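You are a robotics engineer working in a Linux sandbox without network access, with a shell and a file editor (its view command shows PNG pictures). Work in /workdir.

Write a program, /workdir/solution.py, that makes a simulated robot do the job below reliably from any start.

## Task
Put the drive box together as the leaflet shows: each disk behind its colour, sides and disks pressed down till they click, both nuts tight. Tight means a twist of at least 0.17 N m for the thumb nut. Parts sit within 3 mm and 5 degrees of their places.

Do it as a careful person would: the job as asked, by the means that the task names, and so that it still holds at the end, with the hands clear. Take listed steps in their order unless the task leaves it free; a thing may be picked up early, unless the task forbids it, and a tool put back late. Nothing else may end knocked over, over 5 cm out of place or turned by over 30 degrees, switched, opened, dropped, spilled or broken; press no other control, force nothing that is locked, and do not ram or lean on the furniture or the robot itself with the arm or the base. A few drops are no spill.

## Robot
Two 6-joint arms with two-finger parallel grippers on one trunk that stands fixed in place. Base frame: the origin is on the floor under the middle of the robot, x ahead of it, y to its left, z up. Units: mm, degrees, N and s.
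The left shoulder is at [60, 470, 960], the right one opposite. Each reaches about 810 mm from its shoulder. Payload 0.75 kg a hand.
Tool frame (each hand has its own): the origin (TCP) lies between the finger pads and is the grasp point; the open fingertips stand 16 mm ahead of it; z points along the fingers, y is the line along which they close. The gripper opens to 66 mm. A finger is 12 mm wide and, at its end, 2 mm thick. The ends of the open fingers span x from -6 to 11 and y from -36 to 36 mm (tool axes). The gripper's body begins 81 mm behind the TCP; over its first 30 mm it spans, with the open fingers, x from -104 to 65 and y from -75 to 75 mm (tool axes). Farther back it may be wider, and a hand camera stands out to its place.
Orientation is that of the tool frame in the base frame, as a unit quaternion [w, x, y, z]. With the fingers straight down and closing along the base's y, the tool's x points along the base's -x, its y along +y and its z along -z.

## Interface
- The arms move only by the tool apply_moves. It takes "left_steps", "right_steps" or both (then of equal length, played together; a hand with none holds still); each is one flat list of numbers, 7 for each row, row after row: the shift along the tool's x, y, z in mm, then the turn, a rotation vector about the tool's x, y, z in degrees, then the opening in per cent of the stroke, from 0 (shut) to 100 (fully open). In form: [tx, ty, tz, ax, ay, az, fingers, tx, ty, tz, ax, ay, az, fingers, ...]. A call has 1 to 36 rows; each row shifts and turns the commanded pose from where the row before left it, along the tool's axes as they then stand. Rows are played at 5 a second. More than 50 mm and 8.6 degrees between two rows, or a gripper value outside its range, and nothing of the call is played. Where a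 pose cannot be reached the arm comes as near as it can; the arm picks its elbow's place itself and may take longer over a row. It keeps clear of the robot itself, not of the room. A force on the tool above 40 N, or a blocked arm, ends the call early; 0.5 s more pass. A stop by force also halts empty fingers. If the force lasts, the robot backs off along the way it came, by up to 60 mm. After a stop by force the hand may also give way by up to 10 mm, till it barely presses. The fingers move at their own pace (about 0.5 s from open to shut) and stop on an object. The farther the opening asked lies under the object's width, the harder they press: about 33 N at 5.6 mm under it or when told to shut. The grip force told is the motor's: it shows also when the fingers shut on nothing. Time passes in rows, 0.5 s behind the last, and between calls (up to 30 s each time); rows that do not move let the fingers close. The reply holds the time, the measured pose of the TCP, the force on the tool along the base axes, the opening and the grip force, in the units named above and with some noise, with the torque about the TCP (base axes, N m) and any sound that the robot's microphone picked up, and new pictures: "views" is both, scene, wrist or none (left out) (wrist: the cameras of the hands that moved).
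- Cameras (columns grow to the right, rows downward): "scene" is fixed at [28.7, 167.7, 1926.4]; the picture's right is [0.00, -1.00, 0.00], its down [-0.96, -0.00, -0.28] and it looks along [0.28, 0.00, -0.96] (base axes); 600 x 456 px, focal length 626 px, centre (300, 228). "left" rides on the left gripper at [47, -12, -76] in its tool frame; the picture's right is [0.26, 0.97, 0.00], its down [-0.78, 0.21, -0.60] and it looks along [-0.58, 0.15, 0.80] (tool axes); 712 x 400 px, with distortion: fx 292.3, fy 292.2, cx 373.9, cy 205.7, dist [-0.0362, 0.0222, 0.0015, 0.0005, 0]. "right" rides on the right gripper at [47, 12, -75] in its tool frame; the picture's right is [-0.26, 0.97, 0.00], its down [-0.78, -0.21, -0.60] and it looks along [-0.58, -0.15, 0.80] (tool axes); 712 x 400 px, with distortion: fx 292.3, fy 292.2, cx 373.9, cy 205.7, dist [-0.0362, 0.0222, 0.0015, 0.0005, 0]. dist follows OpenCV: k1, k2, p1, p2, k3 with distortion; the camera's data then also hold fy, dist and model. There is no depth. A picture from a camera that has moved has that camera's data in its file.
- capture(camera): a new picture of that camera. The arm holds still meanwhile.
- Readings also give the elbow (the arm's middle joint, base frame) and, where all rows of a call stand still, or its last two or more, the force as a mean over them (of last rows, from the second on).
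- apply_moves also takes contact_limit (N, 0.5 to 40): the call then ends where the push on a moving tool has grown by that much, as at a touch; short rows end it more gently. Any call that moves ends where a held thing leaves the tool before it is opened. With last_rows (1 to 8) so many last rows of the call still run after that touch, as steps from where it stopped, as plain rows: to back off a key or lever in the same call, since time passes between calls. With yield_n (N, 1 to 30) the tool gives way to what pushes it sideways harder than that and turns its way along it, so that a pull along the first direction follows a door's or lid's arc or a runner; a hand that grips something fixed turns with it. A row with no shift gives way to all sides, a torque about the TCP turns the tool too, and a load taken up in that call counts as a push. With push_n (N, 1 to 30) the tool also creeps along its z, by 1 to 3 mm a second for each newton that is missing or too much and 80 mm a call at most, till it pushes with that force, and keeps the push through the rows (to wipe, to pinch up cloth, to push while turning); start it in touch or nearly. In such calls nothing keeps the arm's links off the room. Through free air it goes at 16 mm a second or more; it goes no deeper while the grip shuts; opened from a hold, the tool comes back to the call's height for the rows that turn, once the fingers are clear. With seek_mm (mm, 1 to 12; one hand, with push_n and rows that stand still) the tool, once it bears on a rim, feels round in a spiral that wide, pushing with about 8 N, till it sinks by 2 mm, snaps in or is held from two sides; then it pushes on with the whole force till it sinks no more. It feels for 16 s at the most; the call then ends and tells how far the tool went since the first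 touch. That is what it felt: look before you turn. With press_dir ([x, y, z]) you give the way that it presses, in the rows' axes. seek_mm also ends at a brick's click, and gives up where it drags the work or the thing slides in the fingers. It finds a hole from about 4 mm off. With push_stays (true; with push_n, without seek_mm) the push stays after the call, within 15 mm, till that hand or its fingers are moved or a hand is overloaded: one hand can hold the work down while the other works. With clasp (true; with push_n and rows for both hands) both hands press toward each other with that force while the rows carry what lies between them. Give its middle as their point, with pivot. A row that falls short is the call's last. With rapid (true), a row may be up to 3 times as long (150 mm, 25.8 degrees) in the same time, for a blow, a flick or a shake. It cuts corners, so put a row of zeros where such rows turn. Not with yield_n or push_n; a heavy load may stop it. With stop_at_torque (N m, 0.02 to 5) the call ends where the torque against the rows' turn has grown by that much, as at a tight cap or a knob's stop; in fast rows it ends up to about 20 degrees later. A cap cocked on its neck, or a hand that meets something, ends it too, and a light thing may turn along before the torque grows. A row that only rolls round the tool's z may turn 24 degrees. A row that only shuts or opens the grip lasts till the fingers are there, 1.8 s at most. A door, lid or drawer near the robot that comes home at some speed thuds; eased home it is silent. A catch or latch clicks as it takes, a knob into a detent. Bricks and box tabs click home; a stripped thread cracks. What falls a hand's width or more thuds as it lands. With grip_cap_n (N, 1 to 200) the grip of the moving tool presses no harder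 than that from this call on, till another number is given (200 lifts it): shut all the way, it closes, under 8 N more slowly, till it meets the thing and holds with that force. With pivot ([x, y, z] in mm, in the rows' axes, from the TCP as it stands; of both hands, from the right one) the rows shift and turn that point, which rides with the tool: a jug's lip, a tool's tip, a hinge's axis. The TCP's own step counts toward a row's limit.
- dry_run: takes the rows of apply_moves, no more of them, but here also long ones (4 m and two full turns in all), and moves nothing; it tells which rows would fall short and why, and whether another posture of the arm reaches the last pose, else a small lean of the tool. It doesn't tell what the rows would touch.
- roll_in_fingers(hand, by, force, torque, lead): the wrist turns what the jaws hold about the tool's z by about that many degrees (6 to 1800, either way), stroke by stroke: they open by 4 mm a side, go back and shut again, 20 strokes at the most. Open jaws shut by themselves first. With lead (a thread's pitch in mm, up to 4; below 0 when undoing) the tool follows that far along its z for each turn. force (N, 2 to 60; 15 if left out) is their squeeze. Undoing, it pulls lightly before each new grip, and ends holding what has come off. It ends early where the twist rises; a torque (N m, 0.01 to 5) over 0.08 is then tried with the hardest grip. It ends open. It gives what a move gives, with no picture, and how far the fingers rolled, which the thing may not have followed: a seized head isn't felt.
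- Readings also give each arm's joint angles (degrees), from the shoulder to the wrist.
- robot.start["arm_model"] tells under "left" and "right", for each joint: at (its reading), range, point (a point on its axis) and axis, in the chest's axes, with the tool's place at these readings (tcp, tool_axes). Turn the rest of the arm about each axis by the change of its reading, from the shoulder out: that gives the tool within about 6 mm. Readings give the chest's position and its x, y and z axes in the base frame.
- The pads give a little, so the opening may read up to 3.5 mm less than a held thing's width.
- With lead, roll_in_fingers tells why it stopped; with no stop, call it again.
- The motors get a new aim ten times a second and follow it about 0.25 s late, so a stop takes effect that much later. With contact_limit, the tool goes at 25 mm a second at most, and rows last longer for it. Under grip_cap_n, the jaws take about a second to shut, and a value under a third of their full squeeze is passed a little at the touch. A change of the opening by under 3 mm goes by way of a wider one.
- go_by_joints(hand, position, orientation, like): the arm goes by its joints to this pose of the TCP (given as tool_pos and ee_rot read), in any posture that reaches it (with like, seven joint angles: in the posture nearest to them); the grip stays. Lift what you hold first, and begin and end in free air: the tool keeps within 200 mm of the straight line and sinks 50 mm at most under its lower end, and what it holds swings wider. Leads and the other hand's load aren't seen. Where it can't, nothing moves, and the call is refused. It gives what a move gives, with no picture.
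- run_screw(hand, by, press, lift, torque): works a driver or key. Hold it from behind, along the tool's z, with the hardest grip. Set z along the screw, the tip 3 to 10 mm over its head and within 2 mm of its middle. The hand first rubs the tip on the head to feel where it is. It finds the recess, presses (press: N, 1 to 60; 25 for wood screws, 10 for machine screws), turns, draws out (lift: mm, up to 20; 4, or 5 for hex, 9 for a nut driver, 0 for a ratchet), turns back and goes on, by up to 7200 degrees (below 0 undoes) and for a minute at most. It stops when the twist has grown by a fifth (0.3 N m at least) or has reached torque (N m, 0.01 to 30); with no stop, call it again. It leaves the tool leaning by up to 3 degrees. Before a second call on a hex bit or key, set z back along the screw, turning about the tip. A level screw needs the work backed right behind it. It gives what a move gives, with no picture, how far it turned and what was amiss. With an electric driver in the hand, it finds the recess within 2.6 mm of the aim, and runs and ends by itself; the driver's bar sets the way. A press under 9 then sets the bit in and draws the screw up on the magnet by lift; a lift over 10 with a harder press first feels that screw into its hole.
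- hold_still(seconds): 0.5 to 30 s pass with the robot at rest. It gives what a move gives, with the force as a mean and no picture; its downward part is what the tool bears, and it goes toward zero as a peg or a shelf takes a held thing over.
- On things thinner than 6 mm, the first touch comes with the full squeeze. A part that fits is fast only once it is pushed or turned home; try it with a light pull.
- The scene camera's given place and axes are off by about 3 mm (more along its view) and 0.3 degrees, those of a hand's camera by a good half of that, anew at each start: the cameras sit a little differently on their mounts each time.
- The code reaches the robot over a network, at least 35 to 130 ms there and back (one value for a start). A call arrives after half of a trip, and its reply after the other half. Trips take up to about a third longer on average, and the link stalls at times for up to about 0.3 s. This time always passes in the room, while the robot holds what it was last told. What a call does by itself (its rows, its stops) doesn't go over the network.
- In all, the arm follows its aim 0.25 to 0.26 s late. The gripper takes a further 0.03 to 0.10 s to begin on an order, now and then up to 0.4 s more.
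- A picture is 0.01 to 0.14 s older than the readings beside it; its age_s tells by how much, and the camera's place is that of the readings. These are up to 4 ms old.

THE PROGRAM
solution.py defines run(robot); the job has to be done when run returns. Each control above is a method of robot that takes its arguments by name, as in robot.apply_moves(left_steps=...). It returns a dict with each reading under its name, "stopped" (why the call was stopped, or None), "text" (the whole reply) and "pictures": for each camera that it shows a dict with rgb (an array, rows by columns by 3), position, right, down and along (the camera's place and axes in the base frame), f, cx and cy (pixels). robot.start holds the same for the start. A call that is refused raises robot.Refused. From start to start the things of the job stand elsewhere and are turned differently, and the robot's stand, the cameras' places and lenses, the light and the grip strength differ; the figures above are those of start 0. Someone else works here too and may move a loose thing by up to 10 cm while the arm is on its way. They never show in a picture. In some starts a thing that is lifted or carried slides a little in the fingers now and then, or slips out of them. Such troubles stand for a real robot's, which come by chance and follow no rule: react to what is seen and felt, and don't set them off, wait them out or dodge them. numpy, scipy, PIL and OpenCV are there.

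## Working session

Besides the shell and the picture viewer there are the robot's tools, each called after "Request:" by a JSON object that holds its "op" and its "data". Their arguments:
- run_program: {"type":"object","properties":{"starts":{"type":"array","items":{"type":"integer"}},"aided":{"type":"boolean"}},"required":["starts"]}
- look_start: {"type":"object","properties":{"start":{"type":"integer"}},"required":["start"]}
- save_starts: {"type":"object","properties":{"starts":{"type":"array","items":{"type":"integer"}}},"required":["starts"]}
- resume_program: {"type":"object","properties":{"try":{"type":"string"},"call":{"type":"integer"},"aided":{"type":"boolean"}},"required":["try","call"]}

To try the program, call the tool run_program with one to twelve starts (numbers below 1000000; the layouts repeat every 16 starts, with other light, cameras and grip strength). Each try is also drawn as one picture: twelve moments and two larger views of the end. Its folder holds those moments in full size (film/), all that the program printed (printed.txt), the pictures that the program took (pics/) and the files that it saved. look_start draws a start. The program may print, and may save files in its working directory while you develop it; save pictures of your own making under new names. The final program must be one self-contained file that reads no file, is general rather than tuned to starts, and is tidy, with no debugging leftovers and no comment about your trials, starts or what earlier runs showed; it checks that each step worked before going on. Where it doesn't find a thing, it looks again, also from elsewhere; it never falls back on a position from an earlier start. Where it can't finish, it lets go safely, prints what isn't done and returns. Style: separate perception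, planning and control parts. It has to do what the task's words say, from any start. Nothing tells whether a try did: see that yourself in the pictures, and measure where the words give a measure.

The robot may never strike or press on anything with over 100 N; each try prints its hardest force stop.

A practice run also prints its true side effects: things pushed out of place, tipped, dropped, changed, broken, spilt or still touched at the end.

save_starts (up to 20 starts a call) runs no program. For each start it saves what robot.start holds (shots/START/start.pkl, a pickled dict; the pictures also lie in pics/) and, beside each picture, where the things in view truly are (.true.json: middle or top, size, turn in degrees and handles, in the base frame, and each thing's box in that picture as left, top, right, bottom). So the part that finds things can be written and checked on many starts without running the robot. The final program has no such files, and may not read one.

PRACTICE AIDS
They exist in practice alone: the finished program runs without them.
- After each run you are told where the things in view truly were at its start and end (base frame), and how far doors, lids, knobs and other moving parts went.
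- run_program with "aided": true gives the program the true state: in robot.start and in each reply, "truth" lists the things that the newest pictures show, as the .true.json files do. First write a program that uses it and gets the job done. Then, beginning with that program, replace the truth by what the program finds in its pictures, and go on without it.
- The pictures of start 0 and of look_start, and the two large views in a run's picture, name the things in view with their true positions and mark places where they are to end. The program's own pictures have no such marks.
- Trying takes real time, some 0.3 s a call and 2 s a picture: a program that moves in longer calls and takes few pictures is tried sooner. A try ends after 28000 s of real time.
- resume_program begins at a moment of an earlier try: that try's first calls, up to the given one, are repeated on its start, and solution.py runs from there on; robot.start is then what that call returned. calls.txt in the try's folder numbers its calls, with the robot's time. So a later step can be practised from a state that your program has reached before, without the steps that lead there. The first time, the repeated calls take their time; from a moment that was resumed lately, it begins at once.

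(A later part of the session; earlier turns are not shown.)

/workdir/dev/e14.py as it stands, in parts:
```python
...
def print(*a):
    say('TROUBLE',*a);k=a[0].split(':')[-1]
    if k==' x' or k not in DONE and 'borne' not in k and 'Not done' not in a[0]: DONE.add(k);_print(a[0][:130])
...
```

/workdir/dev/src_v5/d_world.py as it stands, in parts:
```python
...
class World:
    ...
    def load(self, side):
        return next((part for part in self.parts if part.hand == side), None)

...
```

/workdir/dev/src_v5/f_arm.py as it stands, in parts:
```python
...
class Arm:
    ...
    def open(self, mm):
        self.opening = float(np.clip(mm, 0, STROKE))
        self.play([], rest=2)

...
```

```bash
cd /workdir; cat src/e_plan.py; ls runs | tail -14
```

```text
# =====================================================================================================
# Planning: grips, viewpoints and free ways
# =====================================================================================================

JOINT_LIMITS = np.array([(-120, 120), (-70, 66), (26, 165), (-168, 168), (18, 121), (-168, 168)])
SIGHT_LINE = {'left': np.array([-0.36, 0.12, 0.925]), 'right': np.array([-0.36, -0.12, 0.925])}
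PAD = np.array([3.4, 0, 10])
FINGERTIP, TIP_HALF_WIDTH = np.array([3.4, 0, 16]), 4.9
WIDE_GAP, NARROW_GAP, EMPTY = 14.0, 4.0, 0.4
LIFT, HOVER, LARGEST_DROP = 50.0, 14.0, 12
LEAST_HAND_GAP, GOOD_HAND_GAP, HANDOVER_COST = 9.0, 16.0, 75
FREE_SPOTS = [(-135, y) for y in (-60, -100, -140, -180, 0, 100)] + [(0, 280), (-50, 280)]
STAND_OFF = shift(z=-50)
ASIDE = {'left': shift(-22, 0, -45) @ turn(y=20), 'right': shift(12, 0, -55)}  # before and after a handover
KEEP_OUT = Shape([  # the ground, the room behind and right of the board, where other things stand, and the wall
    *GROUND,
    Solid([(x, y, z) for y in (-600, 260) for x, z in ((150, 0), (285, 270), (450, 270), (450, 0))], 'table'),
    block((-200, 450), (-700, -385), (0, 120), 'table'), block((-250, 450), (515, 700), (0, 700), 'table')])


class Trouble(Exception):
    """A step did not work."""


def slack(joints):
    """Degrees by which the joints stay within their limits."""
    return min((joints - JOINT_LIMITS[:, 0]).min(), (JOINT_LIMITS[:, 1] - joints).min())


def looking(side, target, distance, yaw=0.0, pitch=0.0, roll=0.0):
    """Tool pose from which the hand's camera sees the target between the open fingers."""
    return aimed(target, yaw, pitch, roll) @ pose(-CAMERA_MOUNT[side][:3, 3] - distance * SIGHT_LINE[side])


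def sweep(start, end):
    """A bound on how far any point of the hand moves between two joint poses."""
    return np.abs(end - start) @ (9, 9, 7, 3, 5, 2)


def raised(joints, mm):
    """The posture with the tool higher by so much; where that is out of reach, the tool also swings ahead."""
    tool, across = shift(z=mm) @ arm_chain(joints)[2], rot(z=joints[0])[:, 1]
    for swing in range(60):
        higher = arm_joints(pose(tool[:3, 3], rot(*-swing * across) @ tool[:3, :3]))
        if slack(higher) > 0 and np.abs(higher - joints).max() < 90:
            return higher
    return joints


def ways_up(joints):
    by_shoulder = [np.clip(joints + np.array([0, -1, 0, 0, 0.7, 0]) * degrees, *JOINT_LIMITS.T) for degrees in (12, 25)]
    return [raised(joints, mm) for mm in (40, 80, 120, 170)] + by_shoulder


def parked(side):
    return arm_joints(aimed((250, 60 if side == 'left' else 0, 70)))


class Grip:
    """A way to hold a part. `tool` is the tool's pose in the part's frame as the fingers shut, `hold` its pose once
    the part hangs in them, `width` their opening as they meet the part and `room` how much wider they come."""
    lift, doubt = LIFT, spread((0.5, 0.3, 0.5), (1, 0.5, 0.7))

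    def __init__(self, pad, width, yaw=0.0, pitch=0.0, cost=0.0, room=WIDE_GAP):
        self.tool = self.hold = aimed(pad, yaw, pitch) @ pose(-PAD)
        self.pad, self.width, self.room, self.pitch, self.cost = pad, width, room, pitch, cost + abs(pitch)

    def holds(self, opening):
        """Whether shut fingers with this opening have the part."""
        return max(self.width - 4.5, EMPTY) < opening < self.width + 2


class RimGrip(Grip):
    """A grip on an edge of a flat part. The fingers may meet it askew; they then turn it straight as it is lifted."""
    lift, doubt = 90.0, spread((4, 0.7, 4), (4, 5, 3))

    def __init__(self, edge, thickness, pitch, skew, bite, cost):
        width = (thickness + bite * np.sin(np.radians(abs(skew)))) / np.cos(np.radians(skew))
        super().__init__(edge[:3, 3], width, cost=cost + abs(pitch) / 2 + 4 * abs(skew) - 25 * bite, room=bite - 3)
        inward, to_tool = edge @ aimed((0, 0, 0), 0, pitch), shift(z=bite) @ pose(-FINGERTIP)
        askew = shift(y=-np.sign(skew) * thickness / 2) @ turn(x=skew) @ shift(y=np.sign(skew) * width / 2)
        self.tool, self.hold = inward @ askew @ to_tool, inward @ to_tool

    def holds(self, opening):
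        return EMPTY < opening < self.width + 5


def top_grips(part):
    """The grips from above by which a part can be taken and put in, the best first."""
    pitches = range(-10, 66, 5)
    _, half, top = part.shape.high
    if part.kind == 'backplane':
        grips = [Grip((-2, -6, 9.5 + pitch / 15), 8, 0, pitch) for pitch in (0, 10, 20)]
    elif part.kind == 'panel':
        grips = [Grip((part.top[0], y, top - 13), 7.2, -90, pitch, cost=y) for y in (15, 41) for pitch in pitches]
    elif part.kind == 'lid':
        grips = [Grip((0, 0, 11.5 + pitch / 15), 15, -90, pitch) for pitch in range(0, 31, 5)]
    elif part.kind == 'nut':
        grips = [Grip((0, 0, 8.6 + pitch / 15 - pitch ** 2 / 1500), 2 * NUT_RADIUS, 0, pitch) for pitch in range(0, 41, 4)]
    elif part.name == 'controller':
        grips = [Grip((x, -4, top - 5), 10, 0, pitch, cost=x) for x in (-17, 17) for pitch in pitches]
    else:
        grips = [Grip((x, 0, top - 9), 2 * half, 0, pitch, cost=abs(x)) for x in (0, 12, -12, -24) for pitch in pitches]
    return sorted(grips, key=lambda grip: grip.cost)


def edge_grips(part):
    """Grips on the near edge of a disk or card, which leave its top free for the other hand."""
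    _, half, top = part.shape.high
    return [Grip((x, 0, top - below), 2 * half, 0, pitch) for pitch in range(30, 96, 5)
            for x, below in ((-26, 28), (-24, 12), (-26, 45)) if part.slotted]


def rim_grips(part, skews, bites):
    """Grips all round the rim of a flat part, with the fingers so much askew and so far over the edge."""
    plate = part.shape.solids[0].corners
    size = np.ptp(plate, axis=0)
    thin, *wide = np.eye(3)[np.argsort(size)]
    under_pad = np.array(list(itertools.product((-5, 0, 5), np.arange(-20, 20, 0.25), (-14, -5))))
    grips = []
    for outward, across, share in itertools.product((*wide, *-np.array(wide)), (thin, -thin), np.linspace(-0.8, 0.8, 5)):
        along = np.cross(across, outward)
        edge = pose(plate.min(0) + size / 2 * (1 + outward + share * along), np.c_[along, across, outward])
        inside = under_pad[part.shape.distances(apply(edge, under_pad)) < 0, 1]
        middle = edge @ shift(y=(inside.min() + inside.max()) / 2)
        grips += [RimGrip(middle, np.ptp(inside), *way, 30 * abs(share))
                  for way in itertools.product((0, -40, 40), skews, bites)]
    return grips


def odd_grips(side, part, skews=(0,), bites=(14,)):
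    """Grips from all sides, for a part that has fallen. On a nut, the two hands' fingers stand crosswise."""
    if part.kind != 'nut':
        return rim_grips(part, skews, bites)
    return [Grip((0, 0, 6 if abs(pitch) > 125 else 10.3), 2 * NUT_RADIUS, yaw, pitch, -abs(pitch), room=8)
            for pitch in range(-165, 181, 15) for yaw in ((0, 180) if side == 'left' else (90, -90))]


def over_seat(part, height):
    """The tool's pose when it holds a part so high over its seat."""
    return shift(z=height) @ part.seat @ inv(part.pose)


def hand_at(tool, width):
    return [(HAND, tool)] + [(shape, tool @ place) for shape, place in fingers_at(width)]


def hand_gap(one, other, width=20):
    """The distance between two hands at these tool poses."""
    hands = hand_at(one, width), hand_at(other, width)
    clouds = [np.vstack([apply(place, shape.sparse) for shape, place in hand]) for hand in hands]
    return min(shape.distance(apply(inv(place), cloud))
               for hand, cloud in zip(hands, clouds[::-1]) for shape, place in hand)


def cheapest_first(options):
    """Sorts (cost, thing) pairs, and leaves out those of infinite cost."""
    return sorted((option for option in options if option[0] < np.inf), key=lambda option: option[0])


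def beside(tool, options):
    """Those of the (cost, grip) options that leave room for another hand at this pose, the best first."""
    gaps = [min(hand_gap(tool, grip.tool, grip.width + WIDE_GAP), GOOD_HAND_GAP) for _, grip in options]
    return cheapest_first((cost - 20 * room, grip)
                          for room, (cost, grip) in zip(gaps, options) if room > LEAST_HAND_GAP)


def aside(side, tool, other):
    """Where a hand stands before and after a handover in which it and the other hand have these poses."""
    return max((tool @ way for way in (ASIDE[side], STAND_OFF)),
               key=lambda away: min(hand_gap(between(tool, away, share), other, 38) for share in (0.15, 0.5)))


class Room:
    """What one arm has to keep clear of, as things stand."""

    def __init__(self, world, side, ignore=None, alone=False):
        self.calibration, self.side = world.calibration, side
        parts = [part for part in world.things(but=ignore) if part.kind != 'fixture']
        self.load = [(part.shape, part.pose) for part in parts if part.hand == side]
        self.bodies, self.points = [], np.vstack([apply(each.pose, each.shape.sparse) for each in (world.board, world.base)])
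        self.add([(part.shape, world.place(part)) for part in parts if part.hand != side])
        self.add([(DECK, inv(world.calibration.board()))])
        self.add([] if alone else world.bodies(OTHER[side]))

    def add(self, bodies):
        self.bodies += bodies
        self.points = np.vstack([self.points] + [apply(place, shape.sparse) for shape, place in bodies])

    def clearance(self, joints, width):
        """The least distance of the arm and its load from anything, up to 60 mm."""
        moving = self.calibration.bodies(self.side, joints, width)
        moving += [(shape, moving[1][1] @ place) for shape, place in self.load]
        corners = np.vstack([apply(place, shape.corners) for shape, place in moving])
        distances = [shape.distance(apply(inv(place), self.points)) for shape, place in moving]
        distances += [shape.distance(apply(inv(place), corners)) for shape, place in self.bodies]
        return min(*distances, KEEP_OUT.distance(corners))

    def free_leg(self, start, end, width, needed):
        """Whether the arm keeps the clearance that the function `needed` asks for between two joint poses."""
        length, share = max(sweep(start, end), 1), 0.0
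        while share < 1:
            joints = start + share * (end - start)
            room = self.clearance(joints, width)
            if room < needed(joints):
                return False
            share += max(room - 4, 10) / length
        return True

    def route(self, start, goal, width):
        """Joint poses that lead to the goal without touching anything, where need be over the top; or None."""
        ends = [(arm_chain(joints)[2], self.clearance(joints, width)) for joints in (start, goal)]
        for margin in (18.0, 9.0):
            def needed(joints, margin=margin):
                return min(margin, *(there - 2 + 0.15 * gap(tool, arm_chain(joints)[2])[0] for tool, there in ends))

            if self.free_leg(start, goal, width, needed):
                return [goal]
            ups, downs = ([end] + [top for top in ways_up(end) if self.free_leg(end, top, width, needed)]
                          for end in (start, goal))
            ways = [[up, down] for up in ups for down in downs] + [[ups[-1], parked(self.side), downs[-1]]]
            for way in sorted(ways, key=lambda way: sum(map(sweep, [start, *way], [*way, goal]))):
                if all(self.free_leg(*leg, width, needed) for leg in zip(way, way[1:])):
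                    return [stop for stop in way if stop is not start and stop is not goal] + [goal]
        return None


class Planner:
    def __init__(self, world):
        self.world, self.calibration = world, world.calibration

    def reaches(self, side, *tools, leeway=0):
        return all(slack(self.calibration.joints(side, tool)) > -leeway for tool in tools)

    def bearing(self, side, point):
        """The direction from a shoulder to a point, as a yaw."""
        x, y, _ = np.asarray(point) - self.calibration.shoulder(side)[:3, 3]
        return np.degrees(np.arctan2(y, x))

    def can_work(self, side, part, tool, width, heights, leeway=0):
        """Whether the hand reaches these heights over a pose, and clears all but the part at the first."""
        tools = [shift(z=height) @ tool for height in heights]
        if not self.reaches(side, *tools, leeway=leeway):
            return False
        room = Room(self.world, side, ignore=part, alone=True)
        return room.clearance(self.calibration.joints(side, tools[0]), width) > 2

    def nearer_hand(self, point):
        return min(SIDES, key=lambda side: np.linalg.norm(self.calibration.shoulder(side)[:3, 3] - point))

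    def likenesses(self, side, part):
        """The poses in which a part would look just as it does, the handiest for this arm first."""
        place = part.pose[:3, 3]
        bearing = self.bearing(side, place)
        if part.kind == 'nut':
            x, y, z = part.pose[:3, 2]
            if abs(z) > 0.95:
                return [pose(place, rot(z=bearing + more) @ rot(y=180 * (z < 0)))
                        for more in (0, 25, -25, 50, -50, 90, -90)]
            lying = pose(place, rot(z=np.degrees(np.arctan2(y, x))) @ rot(y=tilt(part.pose)))
            return [lying @ turn(z=quarter) for quarter in (0, 90, 180, 270)]
        if part.kind == 'lid':
            return sorted((part.pose, part.pose @ turn(z=180)), key=lambda each: abs(wrap(heading(each) - 90 - bearing)))
        return [part.pose]

    def taking(self, side, part, grip):
        """The pose of a part, or of its likeness, at which a hand can take it by this grip; None if it can't."""
        for place in self.likenesses(side, part):
            tool = place @ grip.tool
            if (apply(tool, HAND.corners)[:, 2].min() > NUT_HEIGHT + 6
                    and self.can_work(side, part, tool, grip.width + grip.room, (0, grip.lift))
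                    and self.can_work(side, part, tool, grip.width, (0,))
                    and self.can_work(side, part, tool @ STAND_OFF, STROKE, (0,))):
                return place
        return None

    def can_take(self, side, part, grip):
        return self.taking(side, part, grip) is not None

    def drop(self, side, part, tool, width, leeway=0):
        """How far over its seat a hand with this pose on the part has to let go of it; infinite if it can't.
        `leeway` eases the margins, for a grip that has come out a little off the plan."""
        hover = part.rim + HOVER - 2 * leeway
        for height in range(0, LARGEST_DROP + 2 * leeway + 1, 2):
            if self.can_work(side, part, part.seat @ tool, width + NARROW_GAP, (height, hover), leeway):
                return height
        return np.inf

    def placing_grips(self, side, part):
        """The grips by which this hand can put a part in, each with its cost, the best first."""
        costs = [(grip.cost + 5 * self.drop(side, part, grip.tool, grip.width), grip) for grip in top_grips(part)]
        return cheapest_first(costs)

    def passing_grips(self, part):
        """The grips from which the right hand can pass a part on to be put in, each with its cost."""
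        if part.slotted:
            return cheapest_first((4 * abs(grip.pitch - 85) + grip.pad[2], grip) for grip in edge_grips(part))
        return self.leading_to(self.placing_grips('left', part), 'right', part)

    @staticmethod
    def leading_to(options, side, part):
        """The odd grips of this hand that leave room for the best of the other hand's options."""
        odd = [(1500 + grip.cost, grip) for grip in odd_grips(side, part)]
        return [option for _, best in options[:1] for option in beside(best.tool, odd)]

    def taking_over(self, side, part):
        """Lists of (cost, grip) by which this hand may take a part over. The first leads straight to the part's seat;
        with the others, this hand only holds the part while the other one takes a better grip."""
        if side == 'left':
            yield self.placing_grips(side, part)
            yield [(1000 + grip.cost, grip) for grip in top_grips(part) if part.slotted and grip.pitch <= 0 < grip.pad[0]]
            yield self.leading_to(self.passing_grips(part), side, part)
        else:
            yield self.passing_grips(part)
            yield self.leading_to(self.placing_grips('left', part), side, part)
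        yield [(2000 + grip.cost, grip) for grip in odd_grips(side, part)]

    def handover(self, part):
        """The grip by which the other hand is to take a held part over, and the part's pose for that."""
        for options in self.taking_over(OTHER[part.hand], part):
            for _, grip in beside(inv(part.pose), options)[:4]:
                place = self.meeting(part, grip)
                if place is not None:
                    return grip, place
        raise Trouble(f'the {part.name} cannot be handed over')

    def first_grip(self, part):
        """The hand and the grip for taking a part up: one that can also put it in, or else hand it over well."""
        direct = cheapest_first((cost, (side, grip)) for side in SIDES for cost, grip in self.placing_grips(side, part)
                                if self.can_take(side, part, grip))
        if direct and direct[0][0] < HANDOVER_COST:
            return direct[0][1]
        options = sum(itertools.islice(self.taking_over('left', part), 2), [])
        indirect = cheapest_first((cost, ('right', grip)) for grip in edge_grips(part)
                                  if self.can_take('right', part, grip) for cost, _ in beside(grip.tool, options)[:1])
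        return (indirect + direct)[0][1] if indirect + direct else None

    def moving_grip(self, part):
        """A hand and a grip by which a loose part that stands upright can be moved to a better place, or None."""
        for side, grip in itertools.product(SIDES, top_grips(part)):
            if not part.latches and not part.slotted and self.can_take(side, part, grip):
                return side, grip
        return None

    def odd_grip(self, part):
        """A hand and a grip for taking up a part that has fallen: from as high up and with as few handovers as may be."""
        rated = []
        for side in SIDES:
            following = next(self.taking_over(OTHER[side], part))[:12]
            for grip in top_grips(part) * (part.kind != 'nut') + odd_grips(side, part, range(-45, 46, 15), (14, 9)):
                place = self.taking(side, part, grip)
                if place is not None:
                    handovers = 1 + (side == 'left') + 2 * (not beside(grip.hold, following))
                    rated.append((grip.cost - tilt(place @ grip.tool) + 40 * handovers, (side, grip)))
        if not rated:
            raise Trouble(f'the {part.name} lies so that no hand can take it')
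        return cheapest_first(rated)[0][1]

    def resting_place(self, part):
        """Where the hand that holds a part can set it down: in its rack, or on a free stretch of the board."""
        side, room = part.hand, Room(self.world, part.hand, alone=True)
        ahead = heading(inv(part.pose)) + 180
        places = [pose((x, y, 0), rot(z=self.bearing(side, (x, y, 0)) - ahead + more))
                  for more in (0, 30, -30, 60, -60) for x, y in FREE_SPOTS]
        rack = self.world.rack(part)
        for place in [rack] * (rack is not None) + places:
            low, clear, high = (shift(z=height) @ place @ inv(part.pose) for height in (0, 10, LIFT))
            if self.reaches(side, low, high) and (
                    place is rack or room.clearance(self.calibration.joints(side, clear), STROKE) > 8):
                return place
        raise Trouble(f'there is no place to set the {part.name} down')

    def pressing(self, part):
        """A hand, and its pose when its shut fingertips rest on top of a seated part."""
        top = apply(part.seat, part.top)
        side = self.nearer_hand(top)
        for pitch in range(0, 45, 5):
            tool = aimed(top, 0, pitch) @ pose(-FINGERTIP)
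            if self.reaches(side, tool, shift(z=40) @ tool):
                return side, shift(z=TIP_HALF_WIDTH * np.sin(np.radians(pitch))) @ tool
        raise Trouble(f'the top of the {part.name} is out of reach')

    def turning(self, nut):
        """The hand and the grip for turning a nut on its stud, and the yaws at which a stroke begins and ends."""
        side = self.nearer_hand(nut.seat[:3, 3])
        middle = self.bearing(side, nut.seat[:3, 3])

        def stroke(grip):
            def easy(yaw):
                tool = pose(nut.seat[:3, 3], rot(z=yaw)) @ shift(z=nut.rim / 2) @ grip.tool
                return slack(self.calibration.joints(side, tool)) > 6

            return [[middle, *itertools.takewhile(easy, middle + sense * np.arange(0, 141, 5))][-1] for sense in (1, -1)]

        grips = [Grip((-2.6 * (pitch == 0), 0, 10.5), 2 * NUT_RADIUS, 0, pitch) for pitch in range(0, 41, 4)]
        grip = max(grips, key=lambda grip: np.ptp(stroke(grip)) - 1.5 * grip.pitch)
        return side, grip, *stroke(grip)

    def meeting(self, part, grip):
        """A pose of a held part at which the other hand can take it by this grip, or None."""
        holds = {part.hand: inv(part.pose), OTHER[part.hand]: grip.tool}
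        tools = [(side, tool) for side, hold in holds.items() for tool in (hold, aside(side, hold, holds[OTHER[side]]))]
        rooms = {side: Room(self.world, side, alone=True) for side in SIDES}

        def ease(place):
            return min(slack(self.calibration.joints(side, place @ tool)) for side, tool in tools)

        def clear(place):
            return all(rooms[side].clearance(self.calibration.joints(side, place @ tool), STROKE) > 20
                       for side, tool in tools)

        facing = Rotation.align_vectors([(0, 1, 0)], [holds['right'][:3, 2] - holds['left'][:3, 2]])[0].as_matrix()
        between_hands = pose(-(apply(holds['left'], PAD) + apply(holds['right'], PAD)) / 2)
        upright = [turn(z=yaw) @ turn(y=lean) @ shift(z=-part.shape.high[2]) for yaw in (55, 70, 85) for lean in (0, 15, 30)]
        anyhow = [turn(z=yaw) @ turn(y=roll) @ pose(axes=facing) @ between_hands
                  for yaw in (-20, 0, 20) for roll in range(0, 360, 20)]
        to_board = inv(self.calibration.board())
        for attitudes, height in itertools.product((upright, anyhow), (270, 300, 340)):
            places = [to_board @ shift(x, y, USUAL_BOARD_HEIGHT + height) @ attitude
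                      for x in (300, 340) for y in (-20, 30) for attitude in attitudes]
            for place in sorted(places, key=ease, reverse=True)[:6]:
                if ease(place) > 3 and clear(place):
                    return place
        return None

    def viewpoints(self, side, target, distance, yaw, pitch, avoid=()):
        """Joint poses from which a hand's camera sees the target, nearest to the wished view first."""
        room = Room(self.world, side)
        room.add(list(avoid))
        changes = itertools.product((0, 40, 80, 140, 220, 320), (0, -15, 15, -30, 30, -50, 50), (0, -12, 12, 24, 40))
        for more, swing, nod in sorted(changes, key=lambda c: c[0] / 3 + abs(c[1]) + abs(c[2])):
            joints = self.calibration.joints(side, looking(side, target, distance + more, yaw + swing, pitch + nod))
            if slack(joints) > 0 and room.clearance(joints, STROKE) > 25:
                yield joints


CALIBRATION_VIEWS = {  # target, distance, yaw and pitch
    'right': (((0, -200, 40), 320, 10, 15), ((0, -150, 30), 260, 70, 5), ((0, -60, 30), 280, 80, 40),
              ((-20, -220, 40), 220, 10, 35)),
    'left': (((0, 60, 20), 340, 0, 0), ((0, 40, 20), 270, -80, 15), ((0, 130, 30), 280, 40, 0),
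             ((0, -100, 30), 280, -45, 30))}
026_start509
026_start512
026_start513
027_start11
028_start523
028_start529
028_start530
028_start533
028_start536
028_start537
028_start539
028_start540
028_start541
028_start550
```

```bash
cd /workdir; d=$(ls -d runs/028_start530*); grep -n -E "TROUBLE|HANDOVER|TAKE|LOCATE" $d/trace.txt | cut -c1-200 | tail -40; cat dev/rec.py | head -80
```

```text
24:[37] TAKE backplane left Grip 0 0 8
58:[64] TAKE rear panel left Grip 0 15 7.2
97:[94] TAKE front panel left Grip 0 15 7.2
139:[131] TAKE red disk right Grip 50 50 9.7
150:[141] TROUBLE red disk try 1: x
158:[149] TAKE red disk right Grip 40 40 9.7
166:[156] HANDOVER red disk right
176:[163] TROUBLE red disk try 2: the left arm was stopped: out of reach
179:[165] HANDOVER red disk right
191:[177] HANDOVER red disk left
202:[187] HANDOVER red disk right
210:[195] TROUBLE red disk try 3: the red disk is held the other way round
213:[197] HANDOVER red disk right
221:[206] TROUBLE red disk try 4: the red disk is held the other way round
224:[208] HANDOVER red disk right
231:[215] TROUBLE red disk try 5: the red disk is held the other way round
234:[217] HANDOVER red disk right
238:[222] TROUBLE red disk try 6: the red disk is held the other way round
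239:[222] TROUBLE Stopped: the red disk could not be put in.
240:[222] TROUBLE Not done: red disk yellow disk green disk blue disk controller filter fan lid left nut right nut
244:[226] TROUBLE While taking the hands away: there is no free way for the right arm.


import pickle,time,os,traceback
np.set_printoptions(precision=2,suppress=True,linewidth=200)
LOG=[];ARMS={}
_call=Link.call
def _rec(self,name,**a):
    r=_call(self,name,**a);d=dict(r);d['call']=name;d['args']={k:v for k,v in a.items() if 'steps' not in k};LOG.append(d);return r
Link.call=_rec
_play=Arm.play
def _p(self,aims,rest=0,**o):
    r=_play(self,aims,rest,**o);LOG[-1].update(side=self.side,aim=self.aim.copy(),q=self.joints.copy(),sense=self.sense.copy(),tool=self.tool,tag=TAG[0]);return r
Arm.play=_p
TAG=['']
FITS=[];VERB=[True]
def say(*a):
    s=' '.join(str(x) for x in a).replace(', ',' ');open('trace.txt','a').write(f'[{len(LOG)-1+BASE[0]}] '+s+'\n')
BASE=[0]
_fit=Fit.__init__
def _f(self,view,group,frame,cov,hiders=()):
    _fit(self,view,group,frame,cov,hiders)
    if self.count>=12: FITS.append(dict(call=view.call,cam=view.cam,n=len(group),points=apply(self.frame@inv(self._last),self.outline.points),found=self.found,score=self.score,frame=self.frame))
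Fit.__init__=_f
_ref=Fit._refine
def _r(self,*a): self._last=self.frame;_ref(self,*a)
Fit._refine=_r
_view=View.__init__
def _v(self,p):
    _view(self,p);self.call,self.cam=next(((i+BASE[0],c) for i in range(len(LOG)-1,-1,-1) for c,x in LOG[i].get('pictures',{}).items() if x is p),(-1,''))
View.__init__=_v
_see=World.see
def _s(self,side,*a,**k):
    T=self.tool(side);S=_see(self,side,*a,**k);say('see',side,round(S.score,2),to_step(inv(T)@self.tool(side))[:3].round(1).tolist());return S
World.see=_s
_BT=[np.eye(4)]
def BT(sight):
    for t in LOG[sight.view.call-BASE[0]].get('truth',[]):
        if t['name']=='drive box base': _BT[0]=pose((*t['centre'][:2],752),rot(z=wrap(t['yaw']+90,180)))
    return _BT[0]
_meas=World.measure
def _m(self,part,sight,*a,**k):
    T=part.pose;r=_meas(self,part,sight,*a,**k)
    try:
        est=apply(BT(sight)@self.place(part),(part.shape.low*(1,1,0)+part.shape.high)/2)
        tr=sorted([(np.round(t['centre']-est,1).tolist(),t['tilt']) for t in LOG[sight.view.call-BASE[0]].get('truth',[]) if part.name.split()[-1 if 'nut' in part.name else 0] in t['name'] and 'job' not in t['name']],key=lambda t:np.linalg.norm(t[0]))
        say('measure',part.name,sight.camera[0],sight.view.call,round(r,2),FITS[-1]['found'].size,'step',to_step(inv(T)@part.pose).round(1).tolist(),'off',to_step(inv(part.seat)@self.place(part)).round(1).tolist(),*tr[:1])
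    except Exception as e: say('dbg',repr(e))
    return r
World.measure=_m
_call2=Link.call
def _c(self,name,**a):
    q0=dict(self.world.joints)
    try: r=_call2(self,name,**a)
    except self.robot.Refused as e: LOG.append({'call':name,'refused':str(e)});say('NOTE refused',name,e);raise
    if name=='go_by_joints' and abs(self.world.joints[a['hand']]-q0[a['hand']]).max()>1.2: say('NOTE anchor',(self.world.joints[a['hand']]-q0[a['hand']]).round(1).tolist())
    if r.get('heard'): say('SOUND',r['heard'])
    if r['stopped']: say('STOPPED',r['stopped'])
    if 'out of reach' in r['text']: say('REACH')
    for s in SIDES:
        if s+'_steps' in a:
            held=[p for p in self.world.parts if p.hand==s];T=self.world.tool(s)
            say(' mv',s[0],*([to_step(inv(p.seat)@self.world.place(p)).round(1).tolist() for p in held] or ['tip',apply(T,FINGERTIP).round(1).tolist()]),'w',r[s+'_width'],'F',np.round(r[s+'_contact_force']).astype(int).tolist(),'Mz',r[s+'_moment'][2],'tw',round(float(np.dot(r[s+'_moment'],T[:3,2])/T[2,2]),2),'g',r[s+'_grip_force'])
    return r
Link.call=_c
def checkpoint(c,name):
    r=c.link.robot;rep=c.link.reply;c.link.robot=c.link.reply=None
    st=dict(call=len(LOG)-1+BASE[0],cal=c.world.calibration.__dict__,clicks=c.link.clicks,parts={p.name:{k:v for k,v in p.__dict__.items() if k!='shape'} for p in c.world.parts},arms={s:{k:v for k,v in a.__dict__.items() if k not in('link','world')} for s,a in c.arms.items()})
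    c.link.robot=r;c.link.reply=rep;pickle.dump(st,open(f'cp_{st["call"]}.pkl','wb'));say('CHECKPOINT',name,max(l.get('time_s',0) for l in LOG),c.world.calibration.state[:4])
def restore(c,path):
    st=pickle.load(open(path,'rb'));BASE[0]=st['call'];c.world.calibration.__dict__.update(st['cal'])
    c.link.clicks=st.get('clicks',6);c.world.parts[2].shape=panel_shape(1,'white',DISK_COLOURS)
    for p,(n,d) in zip(c.world.parts,st['parts'].items()):
        p.__dict__.update({k:v for k,v in d.items() if k in('pose','doubt','hand','landmark','name','rack') or k=='seat' and p.kind=='nut'})
        if p.kind=='disk': p.shape=disk_shape(n.split()[0])
    for s,d in st['arms'].items(): c.arms[s].__dict__.update(d)
def finish():
    for l in LOG:
        for p in l.get('pictures',{}).values(): p['png']=cv2.imencode('.png',np.asarray(p.pop('rgb'),np.uint8))[1]
    pickle.dump([{}]*BASE[0]+LOG,open('log.pkl','wb'));pickle.dump(FITS,open('fits.pkl','wb'))
```

```bash
cd /workdir; d=runs/028_start530; sed -n 139,245p $d/trace.txt | cut -c1-175; python3 - <<'E'
import pickle
L=pickle.load(open('/workdir/runs/028_start530/log.pkl','rb'))
print(L[163]['text'][:900])
E
```

```text
[131] TAKE red disk right Grip 50 50 9.7
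[132]  mv r tip [22.4 -244.7 122.7] w 65.9 F [-5 -5 2] Mz -0.16 tw -0.06 g 0.0
[134] see right 0.79 [0.0 0.0 0.1]
[134] measure red disk r 134 0.82 160 step [0.1 -0.2 -0.1 -0.1 0.0 -0.1] off [80.1 -298.2 -16.9 -0.1 0.0 -0.1] ([-0.1 0.1 0.1] 0)
[135]  mv r tip [39.8 -244.2 107.1] w 24.1 F [-4 -5 2] Mz -0.2 tw -0.1 g 0.0
[136]  mv r tip [60.9 -243.4 91.8] w 24.1 F [-5 -5 2] Mz -0.16 tw -0.09 g 0.1
[137]  mv r tip [60.4 -244.2 89.9] w 24.1 F [-1 1 -1] Mz -0.12 tw 0.04 g 0.0
[138]  mv r tip [61.0 -244.1 90.8] w 9.0 F [1 2 1] Mz -0.09 tw -0.08 g 33.4
[139]  mv r [80.0 -299.3 29.2 -0.2 0.1 -0.4] w 9.0 F [1 2 -7] Mz 0.16 tw 0.07 g 33.2
[140]  mv r [81.5 -297.5 68.9 -1.4 -0.2 1.6] w 9.0 F [2 2 -6] Mz 0.05 tw -0.02 g 33.1
[141]  mv r [82.2 -298.1 109.9 -1.4 -0.3 1.3] w 21.0 F [2 0 -5] Mz 0.16 tw 0.07 g 0.0
[141] TROUBLE red disk try 1: x
[142]  mv l tip [-141.1 30.6 160.1] w 65.5 F [2 -2 -2] Mz 0.02 tw -0.06 g 0.0
[143]  mv l tip [-140.4 30.1 209.8] w 65.5 F [1 -1 -5] Mz -0.16 tw -0.06 g 0.0
[144]  mv r [82.6 -297.7 111.8 -1.3 -0.4 1.3] w 0.0 F [2 1 -2] Mz 0.08 tw -0.05 g 26.1
[145]  mv l tip [-162.5 405.6 262.9] w 65.5 F [1 0 -4] Mz 0.0 tw -0.0 g 0.1
[147]  mv r tip [26.7 -267.6 186.6] w 65.9 F [2 2 -4] Mz -0.02 tw 0.01 g 0.0
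[149] see right 0.75 [-0.2 -0.1 0.0]
[149] measure red disk r 149 0.6 151 step [0.3 0.0 2.4 -1.0 -6.4 3.7] off [80.3 -298.0 -14.4 -1.0 -6.4 3.7] ([1.6 -0.8 2.9] 20)
[149] TAKE red disk right Grip 40 40 9.7
[150]  mv r tip [14.7 -245.5 124.3] w 65.9 F [1 0 3] Mz -0.07 tw -0.04 g 0.2
[152] see right 0.8 [0.1 -0.1 -0.1]
[152] measure red disk r 152 0.4 154 step [0.0 0.0 0.0 0.0 0.0 0.0] off [80.3 -298.0 -14.4 -1.0 -6.4 3.7] ([1.6 -0.8 2.9] 20)
[153]  mv r tip [29.3 -245.3 107.9] w 23.9 F [-4 -5 2] Mz -0.23 tw -0.13 g 0.0
[154]  mv r tip [51.0 -244.5 88.5] w 23.9 F [-5 -4 2] Mz -0.2 tw -0.12 g 0.0
[155]  mv r tip [51.3 -244.1 88.7] w 9.0 F [-6 -4 2] Mz -0.31 tw -0.3 g 32.8
[156]  mv r [79.2 -298.3 33.7 -1.1 -6.1 3.5] w 9.0 F [1 1 -6] Mz 0.14 tw 0.03 g 32.9
[156] HANDOVER red disk right
[157]  mv r [80.4 -299.4 112.5 -1.4 -6.2 3.5] w 9.0 F [1 0 -6] Mz 0.11 tw -0.01 g 33.1
[158]  mv r [-139.9 -173.9 150.2 -9.3 13.4 69.7] w 9.0 F [2 4 -4] Mz -0.04 tw 0.01 g 32.4
[160]  mv l tip [-115.2 -53.5 287.7] w 65.5 F [-5 5 -2] Mz -0.17 tw -0.12 g 0.1
[161] see right 0.73 [0.0 -0.1 0.1]
[161] measure red disk r 161 0.52 137 step [8.1 0.1 2.8 0.3 -5.9 -0.1] off [-136.5 -165.1 153.5 -5.4 8.1 69.8] ([-0.5 -0.8 0.4] 1)
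[162] see left 0.84 [0.1 0.3 0.2]
[162] measure red disk l 162 0.57 187 step [-3.4 0.5 0.8 0.2 -2.1 -0.0] off [-138.2 -168.0 154.8 -3.9 6.4 69.8] ([1.6 4.0 -0.2] 1)
[163] REACH
[163]  mv l tip [-125.9 -89.1 264.1] w 23.3 F [-7 8 -5] Mz 0.08 tw 0.01 g 0.0
[163] TROUBLE red disk try 2: the left arm was stopped: out of reach
[164]  mv l tip [-126.0 -89.3 265.6] w 27.3 F [0 0 -1] Mz 0.09 tw 0.02 g 0.1
[165]  mv r [-137.1 -168.1 157.2 -3.8 6.3 69.7] w 9.0 F [2 3 -2] Mz -0.02 tw -0.02 g 33.2
[165] HANDOVER red disk right
[166]  mv l tip [-164.0 403.9 262.5] w 27.3 F [6 1 2] Mz 0.0 tw -0.0 g 0.1
[168]  mv r [-159.6 -118.5 265.5 43.4 0.1 78.9] w 9.0 F [7 7 0] Mz -0.06 tw 0.16 g 32.6
[170]  mv l tip [-130.3 -20.3 336.6] w 65.9 F [1 0 2] Mz -0.16 tw -0.38 g 0.1
[172] see right 0.87 [0.0 -0.0 -0.2]
[172] measure red disk r 172 0.84 146 step [5.3 0.0 0.3 -0.3 -4.3 -0.7] off [-158.7 -114.7 268.7 46.1 -3.2 76.6] ([0.5 3.7 0.5] 44)
[173] see left 0.9 [-0.2 -0.1 -0.1]
[173] measure red disk l 173 0.69 171 step [0.3 2.4 -0.6 -0.0 0.2 -2.9] off [-161.0 -114.0 269.6 45.7 -1.9 73.9] ([2.7 2.8 0.5] 44)
[174]  mv l tip [-134.1 -68.8 332.5] w 23.1 F [-7 4 -2] Mz 0.25 tw 0.07 g 0.0
[175]  mv l tip [-134.4 -68.6 332.0] w 9.0 F [-5 2 1] Mz 0.34 tw -0.02 g 32.6
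[176]  mv r tip [-126.6 -118.0 347.4] w 30.0 F [5 4 1] Mz 0.04 tw 0.07 g 0.2
[177]  mv r tip [-119.5 -172.1 362.8] w 30.0 F [7 6 1] Mz -0.16 tw -0.07 g 0.1
[177] HANDOVER red disk left
[178]  mv l [-169.3 -196.8 147.9 0.2 -0.2 85.2] w 8.8 F [1 -1 2] Mz -0.17 tw 8.38 g 33.5
[180]  mv r tip [-175.3 -218.3 220.4] w 65.9 F [3 3 -2] Mz 0.07 tw 0.42 g 0.0
[182] see left 0.75 [-0.0 0.0 0.0]
[182] measure red disk l 182 0.74 78 step [3.4 0.0 -0.2 0.2 -1.0 0.9] off [-169.8 -192.8 145.9 1.4 -0.9 86.1] ([0.5 0.2 0.3] 2)
[183] see right 0.67 [-0.2 -0.3 -0.1]
[183] measure red disk r 183 0.85 178 step [-0.5 -0.1 -0.9 0.1 0.1 -0.4] off [-169.6 -193.4 145.0 1.4 -0.7 85.7] ([0.3 0.7 1.2] 2)
[184]  mv r tip [-170.5 -161.5 221.3] w 24.1 F [-4 -4 2] Mz 0.16 tw 1.09 g 0.1
[185]  mv r tip [-170.0 -161.0 221.0] w 8.6 F [-3 -5 2] Mz 0.04 tw 0.47 g 33.3
[186]  mv l tip [-166.9 -120.9 210.9] w 29.6 F [-1 1 3] Mz 0.05 tw -6.17 g 0.1
[187]  mv l tip [-162.6 -73.9 194.4] w 29.6 F [-3 2 5] Mz 0.13 tw 0.06 g 0.0
[187] HANDOVER red disk right
[188]  mv r [-173.3 -225.7 149.7 -11.2 12.1 84.9] w 8.6 F [1 0 -7] Mz 0.06 tw -0.16 g 32.8
[190]  mv l tip [-161.7 -73.5 364.1] w 65.7 F [5 -4 -4] Mz -0.08 tw -0.09 g 0.1
[191]  mv l tip [-169.1 -119.6 334.0] w 65.7 F [-2 4 -1] Mz -0.1 tw 0.02 g 0.1
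[192]  mv l tip [-168.8 -119.7 293.6] w 65.7 F [3 -3 0] Mz 0.06 tw 0.01 g 0.1
[194] see right 0.72 [-0.0 -0.0 0.0]
[194] measure red disk r 194 0.97 93 step [2.1 0.1 -0.0 -0.1 -1.1 0.3] off [-171.3 -221.7 152.6 -10.5 10.7 85.2] ([0.7 0.2 1.1] 14)
[195] see left 0.75 [-0.1 -0.0 -0.1]
[195] TROUBLE red disk try 3: the red disk is held the other way round
[196]  mv l tip [-169.3 -119.4 294.0] w 65.7 F [1 0 -2] Mz 0.07 tw -0.02 g 0.1
[197]  mv r [-170.1 -195.2 262.0 115.4 -124.5 14.2] w 8.6 F [1 0 -3] Mz 0.02 tw -0.04 g 32.7
[197] HANDOVER red disk right
[198]  mv l tip [-163.3 404.9 261.4] w 65.7 F [6 1 2] Mz -0.02 tw -0.02 g 0.0
[200]  mv r [-194.1 -192.6 198.1 -50.0 -18.8 -70.6] w 8.6 F [-6 -6 -2] Mz -0.17 tw 0.0 g 32.8
[201]  mv r [-197.6 -193.4 199.8 -55.9 -15.9 -71.0] w 8.6 F [-5 -5 -2] Mz -0.15 tw -0.02 g 32.8
[203]  mv l tip [-153.6 -32.6 299.9] w 65.7 F [-3 4 0] Mz -0.21 tw -0.05 g 0.1
[205] see right 0.82 [-0.0 0.0 0.1]
[205] measure red disk r 205 0.53 118 step [0.5 -0.1 0.5 0.0 -0.0 0.3] off [-197.3 -192.8 200.7 -55.8 -15.9 -70.7] ([1.8 4.2 2.4] 126)
[206] see left 0.81 [-0.1 0.0 0.2]
[206] TROUBLE red disk try 4: the red disk is held the other way round
[207]  mv l tip [-153.3 -33.7 300.1] w 65.7 F [-5 3 -1] Mz -0.15 tw -0.07 g 0.0
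[208]  mv r [-162.5 -109.0 266.4 92.3 116.6 -73.0] w 8.6 F [-3 -3 0] Mz -0.11 tw -0.06 g 33.0
[208] HANDOVER red disk right
[209]  mv r [-172.2 -224.6 179.9 -11.2 12.3 84.7] w 8.6 F [6 6 -3] Mz 0.14 tw 0.22 g 32.7
[210]  mv r [-172.2 -224.7 179.9 -11.2 12.3 84.6] w 8.6 F [6 5 -3] Mz 0.15 tw 0.07 g 32.8
[212]  mv l tip [-167.4 -119.5 326.4] w 65.7 F [-5 7 -4] Mz 0.03 tw -0.01 g 0.1
[214] see right 0.78 [0.0 -0.0 -0.0]
[214] measure red disk r 214 0.89 97 step [0.5 0.1 0.6 0.0 0.2 0.1] off [-172.4 -225.1 180.4 -11.3 12.5 84.6] ([0.1 0.2 0.7] 16)
[215] see left 0.75 [0.1 0.1 0.1]
[215] TROUBLE red disk try 5: the red disk is held the other way round
[216]  mv l tip [-167.4 -119.9 326.6] w 65.7 F [-3 2 -1] Mz 0.0 tw -0.03 g 0.1
[217]  mv r [-169.7 -195.9 288.6 124.4 114.3 -16.8] w 8.6 F [3 2 -2] Mz 0.13 tw 0.17 g 33.0
[217] HANDOVER red disk right
[218]  mv r [-172.9 -175.5 149.5 -11.3 12.2 84.7] w 8.6 F [0 1 2] Mz -0.1 tw 0.01 g 32.9
[220]  mv l tip [-170.1 -70.6 295.6] w 65.7 F [6 -8 1] Mz -0.08 tw -0.03 g 0.1
[222] see right 0.85 [0.1 -0.0 0.0]
[222] TROUBLE red disk try 6: the red disk is held the other way round
[222] TROUBLE Stopped: the red disk could not be put in.
[222] TROUBLE Not done: red disk yellow disk green disk blue disk controller filter fan lid left nut right nut
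[223]  mv l tip [-168.9 -69.6 295.7] w 65.7 F [4 -4 1] Mz -0.02 tw 0.02 g 0.0
[224]  mv r [-171.1 -146.3 256.5 124.1 114.6 -16.7] w 8.6 F [0 0 1] Mz -0.05 tw -0.15 g 33.0
[225]  mv l tip [-164.4 405.6 261.8] w 65.7 F [6 1 2] Mz 0.01 tw 0.01 g 0.1
[226] TROUBLE While taking the hands away: there is no free way for the right arm.
time_s: 302.1
left_tool_pos: [347.0, 44.4, 1027.8]
left_ee_rot: [-0.14, -0.561, 0.81, -0.093]
left_contact_force: [-7.1, 8.3, -5.4]
left_moment: [-0.2, -0.13, 0.08]
left_width: 23.3
left_grip_force: 0.0
left_joint angles: [49.4, 24.7, 0.0, 63.7, 17.2, 82.8, 118.0]
left_elbow: [177.0, 333.8, 1207.9]
left hand out of reach, approached as far as the arm can: row 11 (row 11: the arm would meet the other arm; short by 4.0 mm and 2.0 degrees)
right_tool_pos: [330.5, 6.7, 1030.7]
right_ee_rot: [0.177, -0.561, 0.798, 0.132]
right_contact_force: [1.4, 1.2, -2.9]
right_moment: [0.25, -0.12, -0.03]
right_width: 9.0
right_grip_force: 33.2
right_joint angles: [58.3, 21.3, 0.0, 70.1, 6.5, 64.0, -13.5]
right_elbow: [145.8, -330.0, 1218.2]
left joints allow a turn about the tool's z of: [160.0, -50.0]
chest position: [0.1, 0.1, 960.0]
chest axes: [[1.0, 0.0, 0.0], [0.0, 1.0, 0.0], [0.0, 0.0, 1.0]]
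```

```bash
cd /workdir; for f in runs/0*/trace.txt; do d=$(dirname $f); grep -B1 -m3 "STOPPED" $f | grep -v "^--" | grep STOPPED | grep -v torque | sed "s|^|$(basename $d) |" | cut -c1-140; done | grep -v "^02[5-8]" | tail -40; ls runs | cut -c1-3 | uniq -c | tr '\n' ' '; cat dev/ed.py; cat dev/full.py
```

```text
016_start0 [493] STOPPED stopped in row 20 (left hand): the held thing left the tool; the commanded pose is now the measured one
016_start0 [506] STOPPED stopped in row 25 (left hand): the held thing left the tool; the commanded pose is now the measured one
016_start0 [519] STOPPED stopped in row 19 (left hand): the held thing left the tool; the commanded pose is now the measured one
018_start98 [256] STOPPED stopped in row 10 (right hand): the held thing left the tool; the commanded pose is now the measured one
022_start115 [77] STOPPED stopped in row 11 (left hand): the held thing left the tool; the commanded pose is now the measured one
022_start119 [153] STOPPED stopped in row 10 (right hand): the held thing left the tool; the commanded pose is now the measured one
022_start119 [505] STOPPED stopped in row 11 (left hand): the held thing left the tool; the commanded pose is now the measured one
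022_start120 [79] STOPPED stopped in row 10 (left hand): the held thing left the tool; the commanded pose is now the measured one
022_start133 [500] STOPPED stopped in row 8 (right hand): the held thing left the tool; the commanded pose is now the measured one
023_start304 [112] STOPPED stopped in row 24 (left hand): the held thing left the tool; the commanded pose is now the measured one
024_start401 [75] STOPPED stopped in row 11 (left hand): the held thing left the tool; the commanded pose is now the measured one
024_start406 [185] STOPPED stopped in row 10 (left hand): the held thing left the tool; the commanded pose is now the measured one
      1 002       1 003       1 004       1 005       1 006       3 007       1 008       1 009       5 010       4 011       1 012       1 013       1 014       1 015       1 016       1 017       8 018       2 021      12 022      12 023      12 024       8 025      10 026       1 027      10 028 def sub(f,a,b):
    f='/workdir/'+f;s=open(f).read(); assert s.count(a)==1,(f,a,s.count(a)); open(f,'w').write(s.replace(a,b))
def cut(f,a,z,b):
    """replace from a up to (not including) z; z=None: to the end"""
    f='/workdir/'+f;s=open(f).read(); assert s.count(a)==1,(f,a,s.count(a)); i=s.index(a); j=s.index(z,i+1) if z else len(s); open(f,'w').write(s[:i]+b+s[j:])

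_run=run;_iwr=install_with_retries;_print=print
def print(*a): say('TROUBLE',*a);_print(*a)
def install_with_retries(c,p):
    _iwr(c,p);checkpoint(c,p.name+' in')
def run(robot):
    LOG.append(dict(robot.start))
    try: _run(robot)
    except Exception: traceback.print_exc()
    finally: finish()
```

```bash
cd /workdir; for s in 539 523; do d=runs/028_start$s; n=$(grep -n "controller try 1" $d/trace.txt | cut -d: -f1); echo == $s; tail -n +$n $d/trace.txt | grep -v -E "see (left|right)|measure (filter|fan)|w 65\.|CHECKP" | cut -c1-190 | head -32; done
```

```text
== 539
[317] TROUBLE controller try 1: x
[318]  mv l [-42.5 -144.6 76.5 -3.5 -1.1 -1.4] w 0.0 F [7 -16 2] Mz 0.03 tw 0.02 g 25.8
[320]  mv l tip [-65.6 414.0 265.1] w 0.0 F [6 2 3] Mz -0.01 tw -0.03 g 25.3
[324] measure controller r 324 0.34 166 step [0.0 0.0 0.0 0.0 0.0 0.0] off [-40.0 -117.7 -22.0 3.0 0.0 0.0] ([-89.0 -98.6 -36.7] 90)
[327] measure controller r 327 0.19 160 step [0.0 0.0 0.0 0.0 0.0 0.0] off [-40.0 -117.7 -22.0 3.0 0.0 0.0] ([-89.0 -98.6 -36.7] 90)
[357] LOCATED [(0.43 [-122.0 -293.0 13.0] 65) (0.33 [71.0 -209.0 11.0] 91) (0.23 [-158.0 -237.0 18.0] 90)]
[390] LOCATED [(0.7 [-122.0 -292.0 13.0] 72) (0.46 [97.0 -202.0 19.0] 92) (-0.14 [-149.0 -209.0 -22.0] 32)]
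[390] TAKE controller left RimGrip 0.0 -146 27.8
[393] measure controller l 393 0.41 235 step [0.0 0.0 0.0 0.0 0.0 0.0] off [-140.6 -289.2 -21.1 19.1 94.6 130.7] ([-6.9 21.1 0.4] 90)
[394]  mv l tip [-131.7 -241.6 41.8] w 39.0 F [-5 9 2] Mz -0.12 tw -0.05 g 0.0
[395]  mv l tip [-134.6 -250.9 17.2] w 39.1 F [-4 12 2] Mz -0.06 tw 0.03 g 1.0
[396]  mv l tip [-132.7 -251.6 17.4] w 39.1 F [4 -5 -2] Mz -0.09 tw 0.02 g 0.6
[397]  mv l tip [-132.7 -251.6 17.4] w 39.1 F [4 -5 -2] Mz -0.09 tw 0.02 g 1.1
[398]  mv l tip [-132.7 -251.6 17.5] w 39.1 F [4 -5 -2] Mz -0.12 tw 0.0 g 1.3
[399]  mv l tip [-132.7 -251.6 17.5] w 39.1 F [4 -5 -1] Mz -0.05 tw 0.07 g 0.6
[400]  mv l tip [-132.7 -251.7 17.6] w 39.1 F [4 -4 -1] Mz -0.07 tw 0.05 g 0.7
[401]  mv l tip [-140.2 -254.4 21.5] w 0.0 F [-2 4 1] Mz -0.12 tw -0.06 g 25.1
[402]  mv l tip [-142.6 -259.2 26.5] w 40.9 F [1 -1 3] Mz -0.03 tw 0.03 g 0.0
[402] TROUBLE controller try 2: the fingers missed the controller
[403]  mv l tip [-143.5 -260.2 27.1] w 44.5 F [-1 -1 2] Mz 0.03 tw 0.04 g 0.1
[404]  mv l tip [-143.0 -259.9 77.0] w 45.0 F [2 -4 -5] Mz 0.11 tw 0.06 g 0.1
[406]  mv l tip [-154.0 -249.3 199.3] w 45.0 F [2 -6 -2] Mz 0.11 tw 0.03 g 0.0
[407]  mv l tip [-64.9 413.0 265.5] w 45.0 F [5 1 1] Mz -0.02 tw 0.0 g 0.0
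[438] LOCATED [(0.83 [-130.0 -288.0 8.0] 88) (0.26 [-166.0 -209.0 3.0] 79) (-0.27 [-209.0 -346.0 -37.0] 91)]
[438] TAKE controller right RimGrip 0.0 -33 11.1
[444] measure controller r 444 0.67 202 step [-0.8 -0.7 0.2 -0.1 0.1 -0.0] off [-178.1 -227.4 -12.1 80.3 50.2 65.1] ([-0.1 0.9 0.4] 92)
[445]  mv r tip [-138.8 -243.7 36.3] w 16.5 F [3 10 -4] Mz -0.05 tw 0.0 g 0.0
[446]  mv r tip [-142.7 -257.5 20.0] w 14.6 F [-1 1 17] Mz -0.05 tw 0.01 g 0.0
[447]  mv r tip [-143.0 -258.4 19.9] w 14.8 F [-4 -7 17] Mz 0.04 tw 0.01 g 0.1
[448]  mv r tip [-143.0 -258.5 19.8] w 14.6 F [-5 -8 19] Mz 0.02 tw 0.03 g 0.1
[449]  mv r tip [-142.9 -258.5 19.6] w 14.4 F [-4 -6 21] Mz -0.01 tw -0.04 g 0.0
[450]  mv r tip [-143.0 -258.6 19.5] w 14.4 F [-4 -7 23] Mz -0.04 tw 0.01 g 0.0
== 523
[381] TROUBLE controller try 1: x
[382]  mv l [-27.9 -122.9 106.6 -1.9 -3.9 -0.6] w 0.0 F [-1 2 -3] Mz -0.05 tw -0.03 g 25.7
[384]  mv l tip [-64.9 411.4 263.8] w 0.0 F [6 1 3] Mz 0.03 tw 0.01 g 25.6
[388] measure controller r 388 0.42 166 step [0.0 0.0 0.0 0.0 0.0 0.0] off [-40.0 -117.7 -22.0 3.0 0.0 0.0] ([88.0 -20.6 -23.7] 90)
[391] measure controller r 391 0.37 156 step [0.0 0.0 0.0 0.0 0.0 0.0] off [-40.0 -117.7 -22.0 3.0 0.0 0.0] ([88.0 -20.6 -23.7] 90)
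[421] LOCATED [(0.87 [48.0 -193.0 27.0] 90) (0.32 [-149.0 -213.0 15.0] 89) (-0.17 [-173.0 -172.0 -9.0] 87)]
[421] TAKE controller right RimGrip 0.0 -338 1.5
[425] measure controller r 425 0.3 127 step [0.0 0.0 0.0 0.0 0.0 0.0] off [98.0 -142.7 7.6 29.6 -86.5 -30.3] ([0.1 0.5 -1.1] 90)
[425] TROUBLE controller try 2: the controller is not where it was
[460] LOCATED [(0.85 [48.0 -193.0 26.0] 90) (0.37 [91.0 -204.0 20.0] 89) (0.34 [80.0 -244.0 19.0] 85)]
[460] TAKE controller right RimGrip 0.0 -338 1.5
[464] measure controller r 464 0.24 84 step [0.0 0.0 0.0 0.0 0.0 0.0] off [98.5 -142.7 6.4 29.4 -86.2 -30.3] ([-0.4 0.5 -0.2] 90)
[464] TROUBLE controller try 3: the controller is not where it was
[499] LOCATED [(0.84 [48.0 -193.0 26.0] 90) (0.29 [92.0 -125.0 16.0] 83) (0.22 [112.0 -231.0 12.0] 92)]
[499] TAKE controller right RimGrip 0.0 -338 1.5
[503] measure controller r 503 0.22 104 step [0.0 0.0 0.0 0.0 0.0 0.0] off [98.3 -142.7 6.4 29.4 -86.6 -30.4] ([-0.3 0.3 0.1] 90)
[503] TROUBLE controller try 4: the controller is not where it was
[538] LOCATED [(0.86 [48.0 -193.0 26.0] 90) (0.41 [94.0 -202.0 19.0] 90) (-0.42 [84.0 -123.0 16.0] 59)]
[538] TAKE controller right RimGrip 0.0 -338 1.5
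[542] measure controller r 542 0.26 104 step [0.0 0.0 0.0 0.0 0.0 0.0] off [98.4 -142.6 6.4 29.5 -86.3 -30.2] ([-0.4 0.4 -0.1] 90)
[542] TROUBLE controller try 5: the controller is not where it was
[577] LOCATED [(0.84 [48.0 -193.0 26.0] 90) (0.28 [111.0 -246.0 13.0] 73) (-0.1 [84.0 -185.0 10.0] 92)]
[577] TAKE controller right RimGrip 0.0 -338 1.5
[581] measure controller r 581 0.26 108 step [0.0 0.0 0.0 0.0 0.0 0.0] off [98.5 -142.7 6.4 29.3 -86.4 -30.3] ([-0.4 0.4 -0.1] 90)
[581] TROUBLE controller try 6: the controller is not where it was
[581] TROUBLE Stopped: the controller could not be put in.
[581] TROUBLE Not done: controller filter fan lid left nut right nut
```

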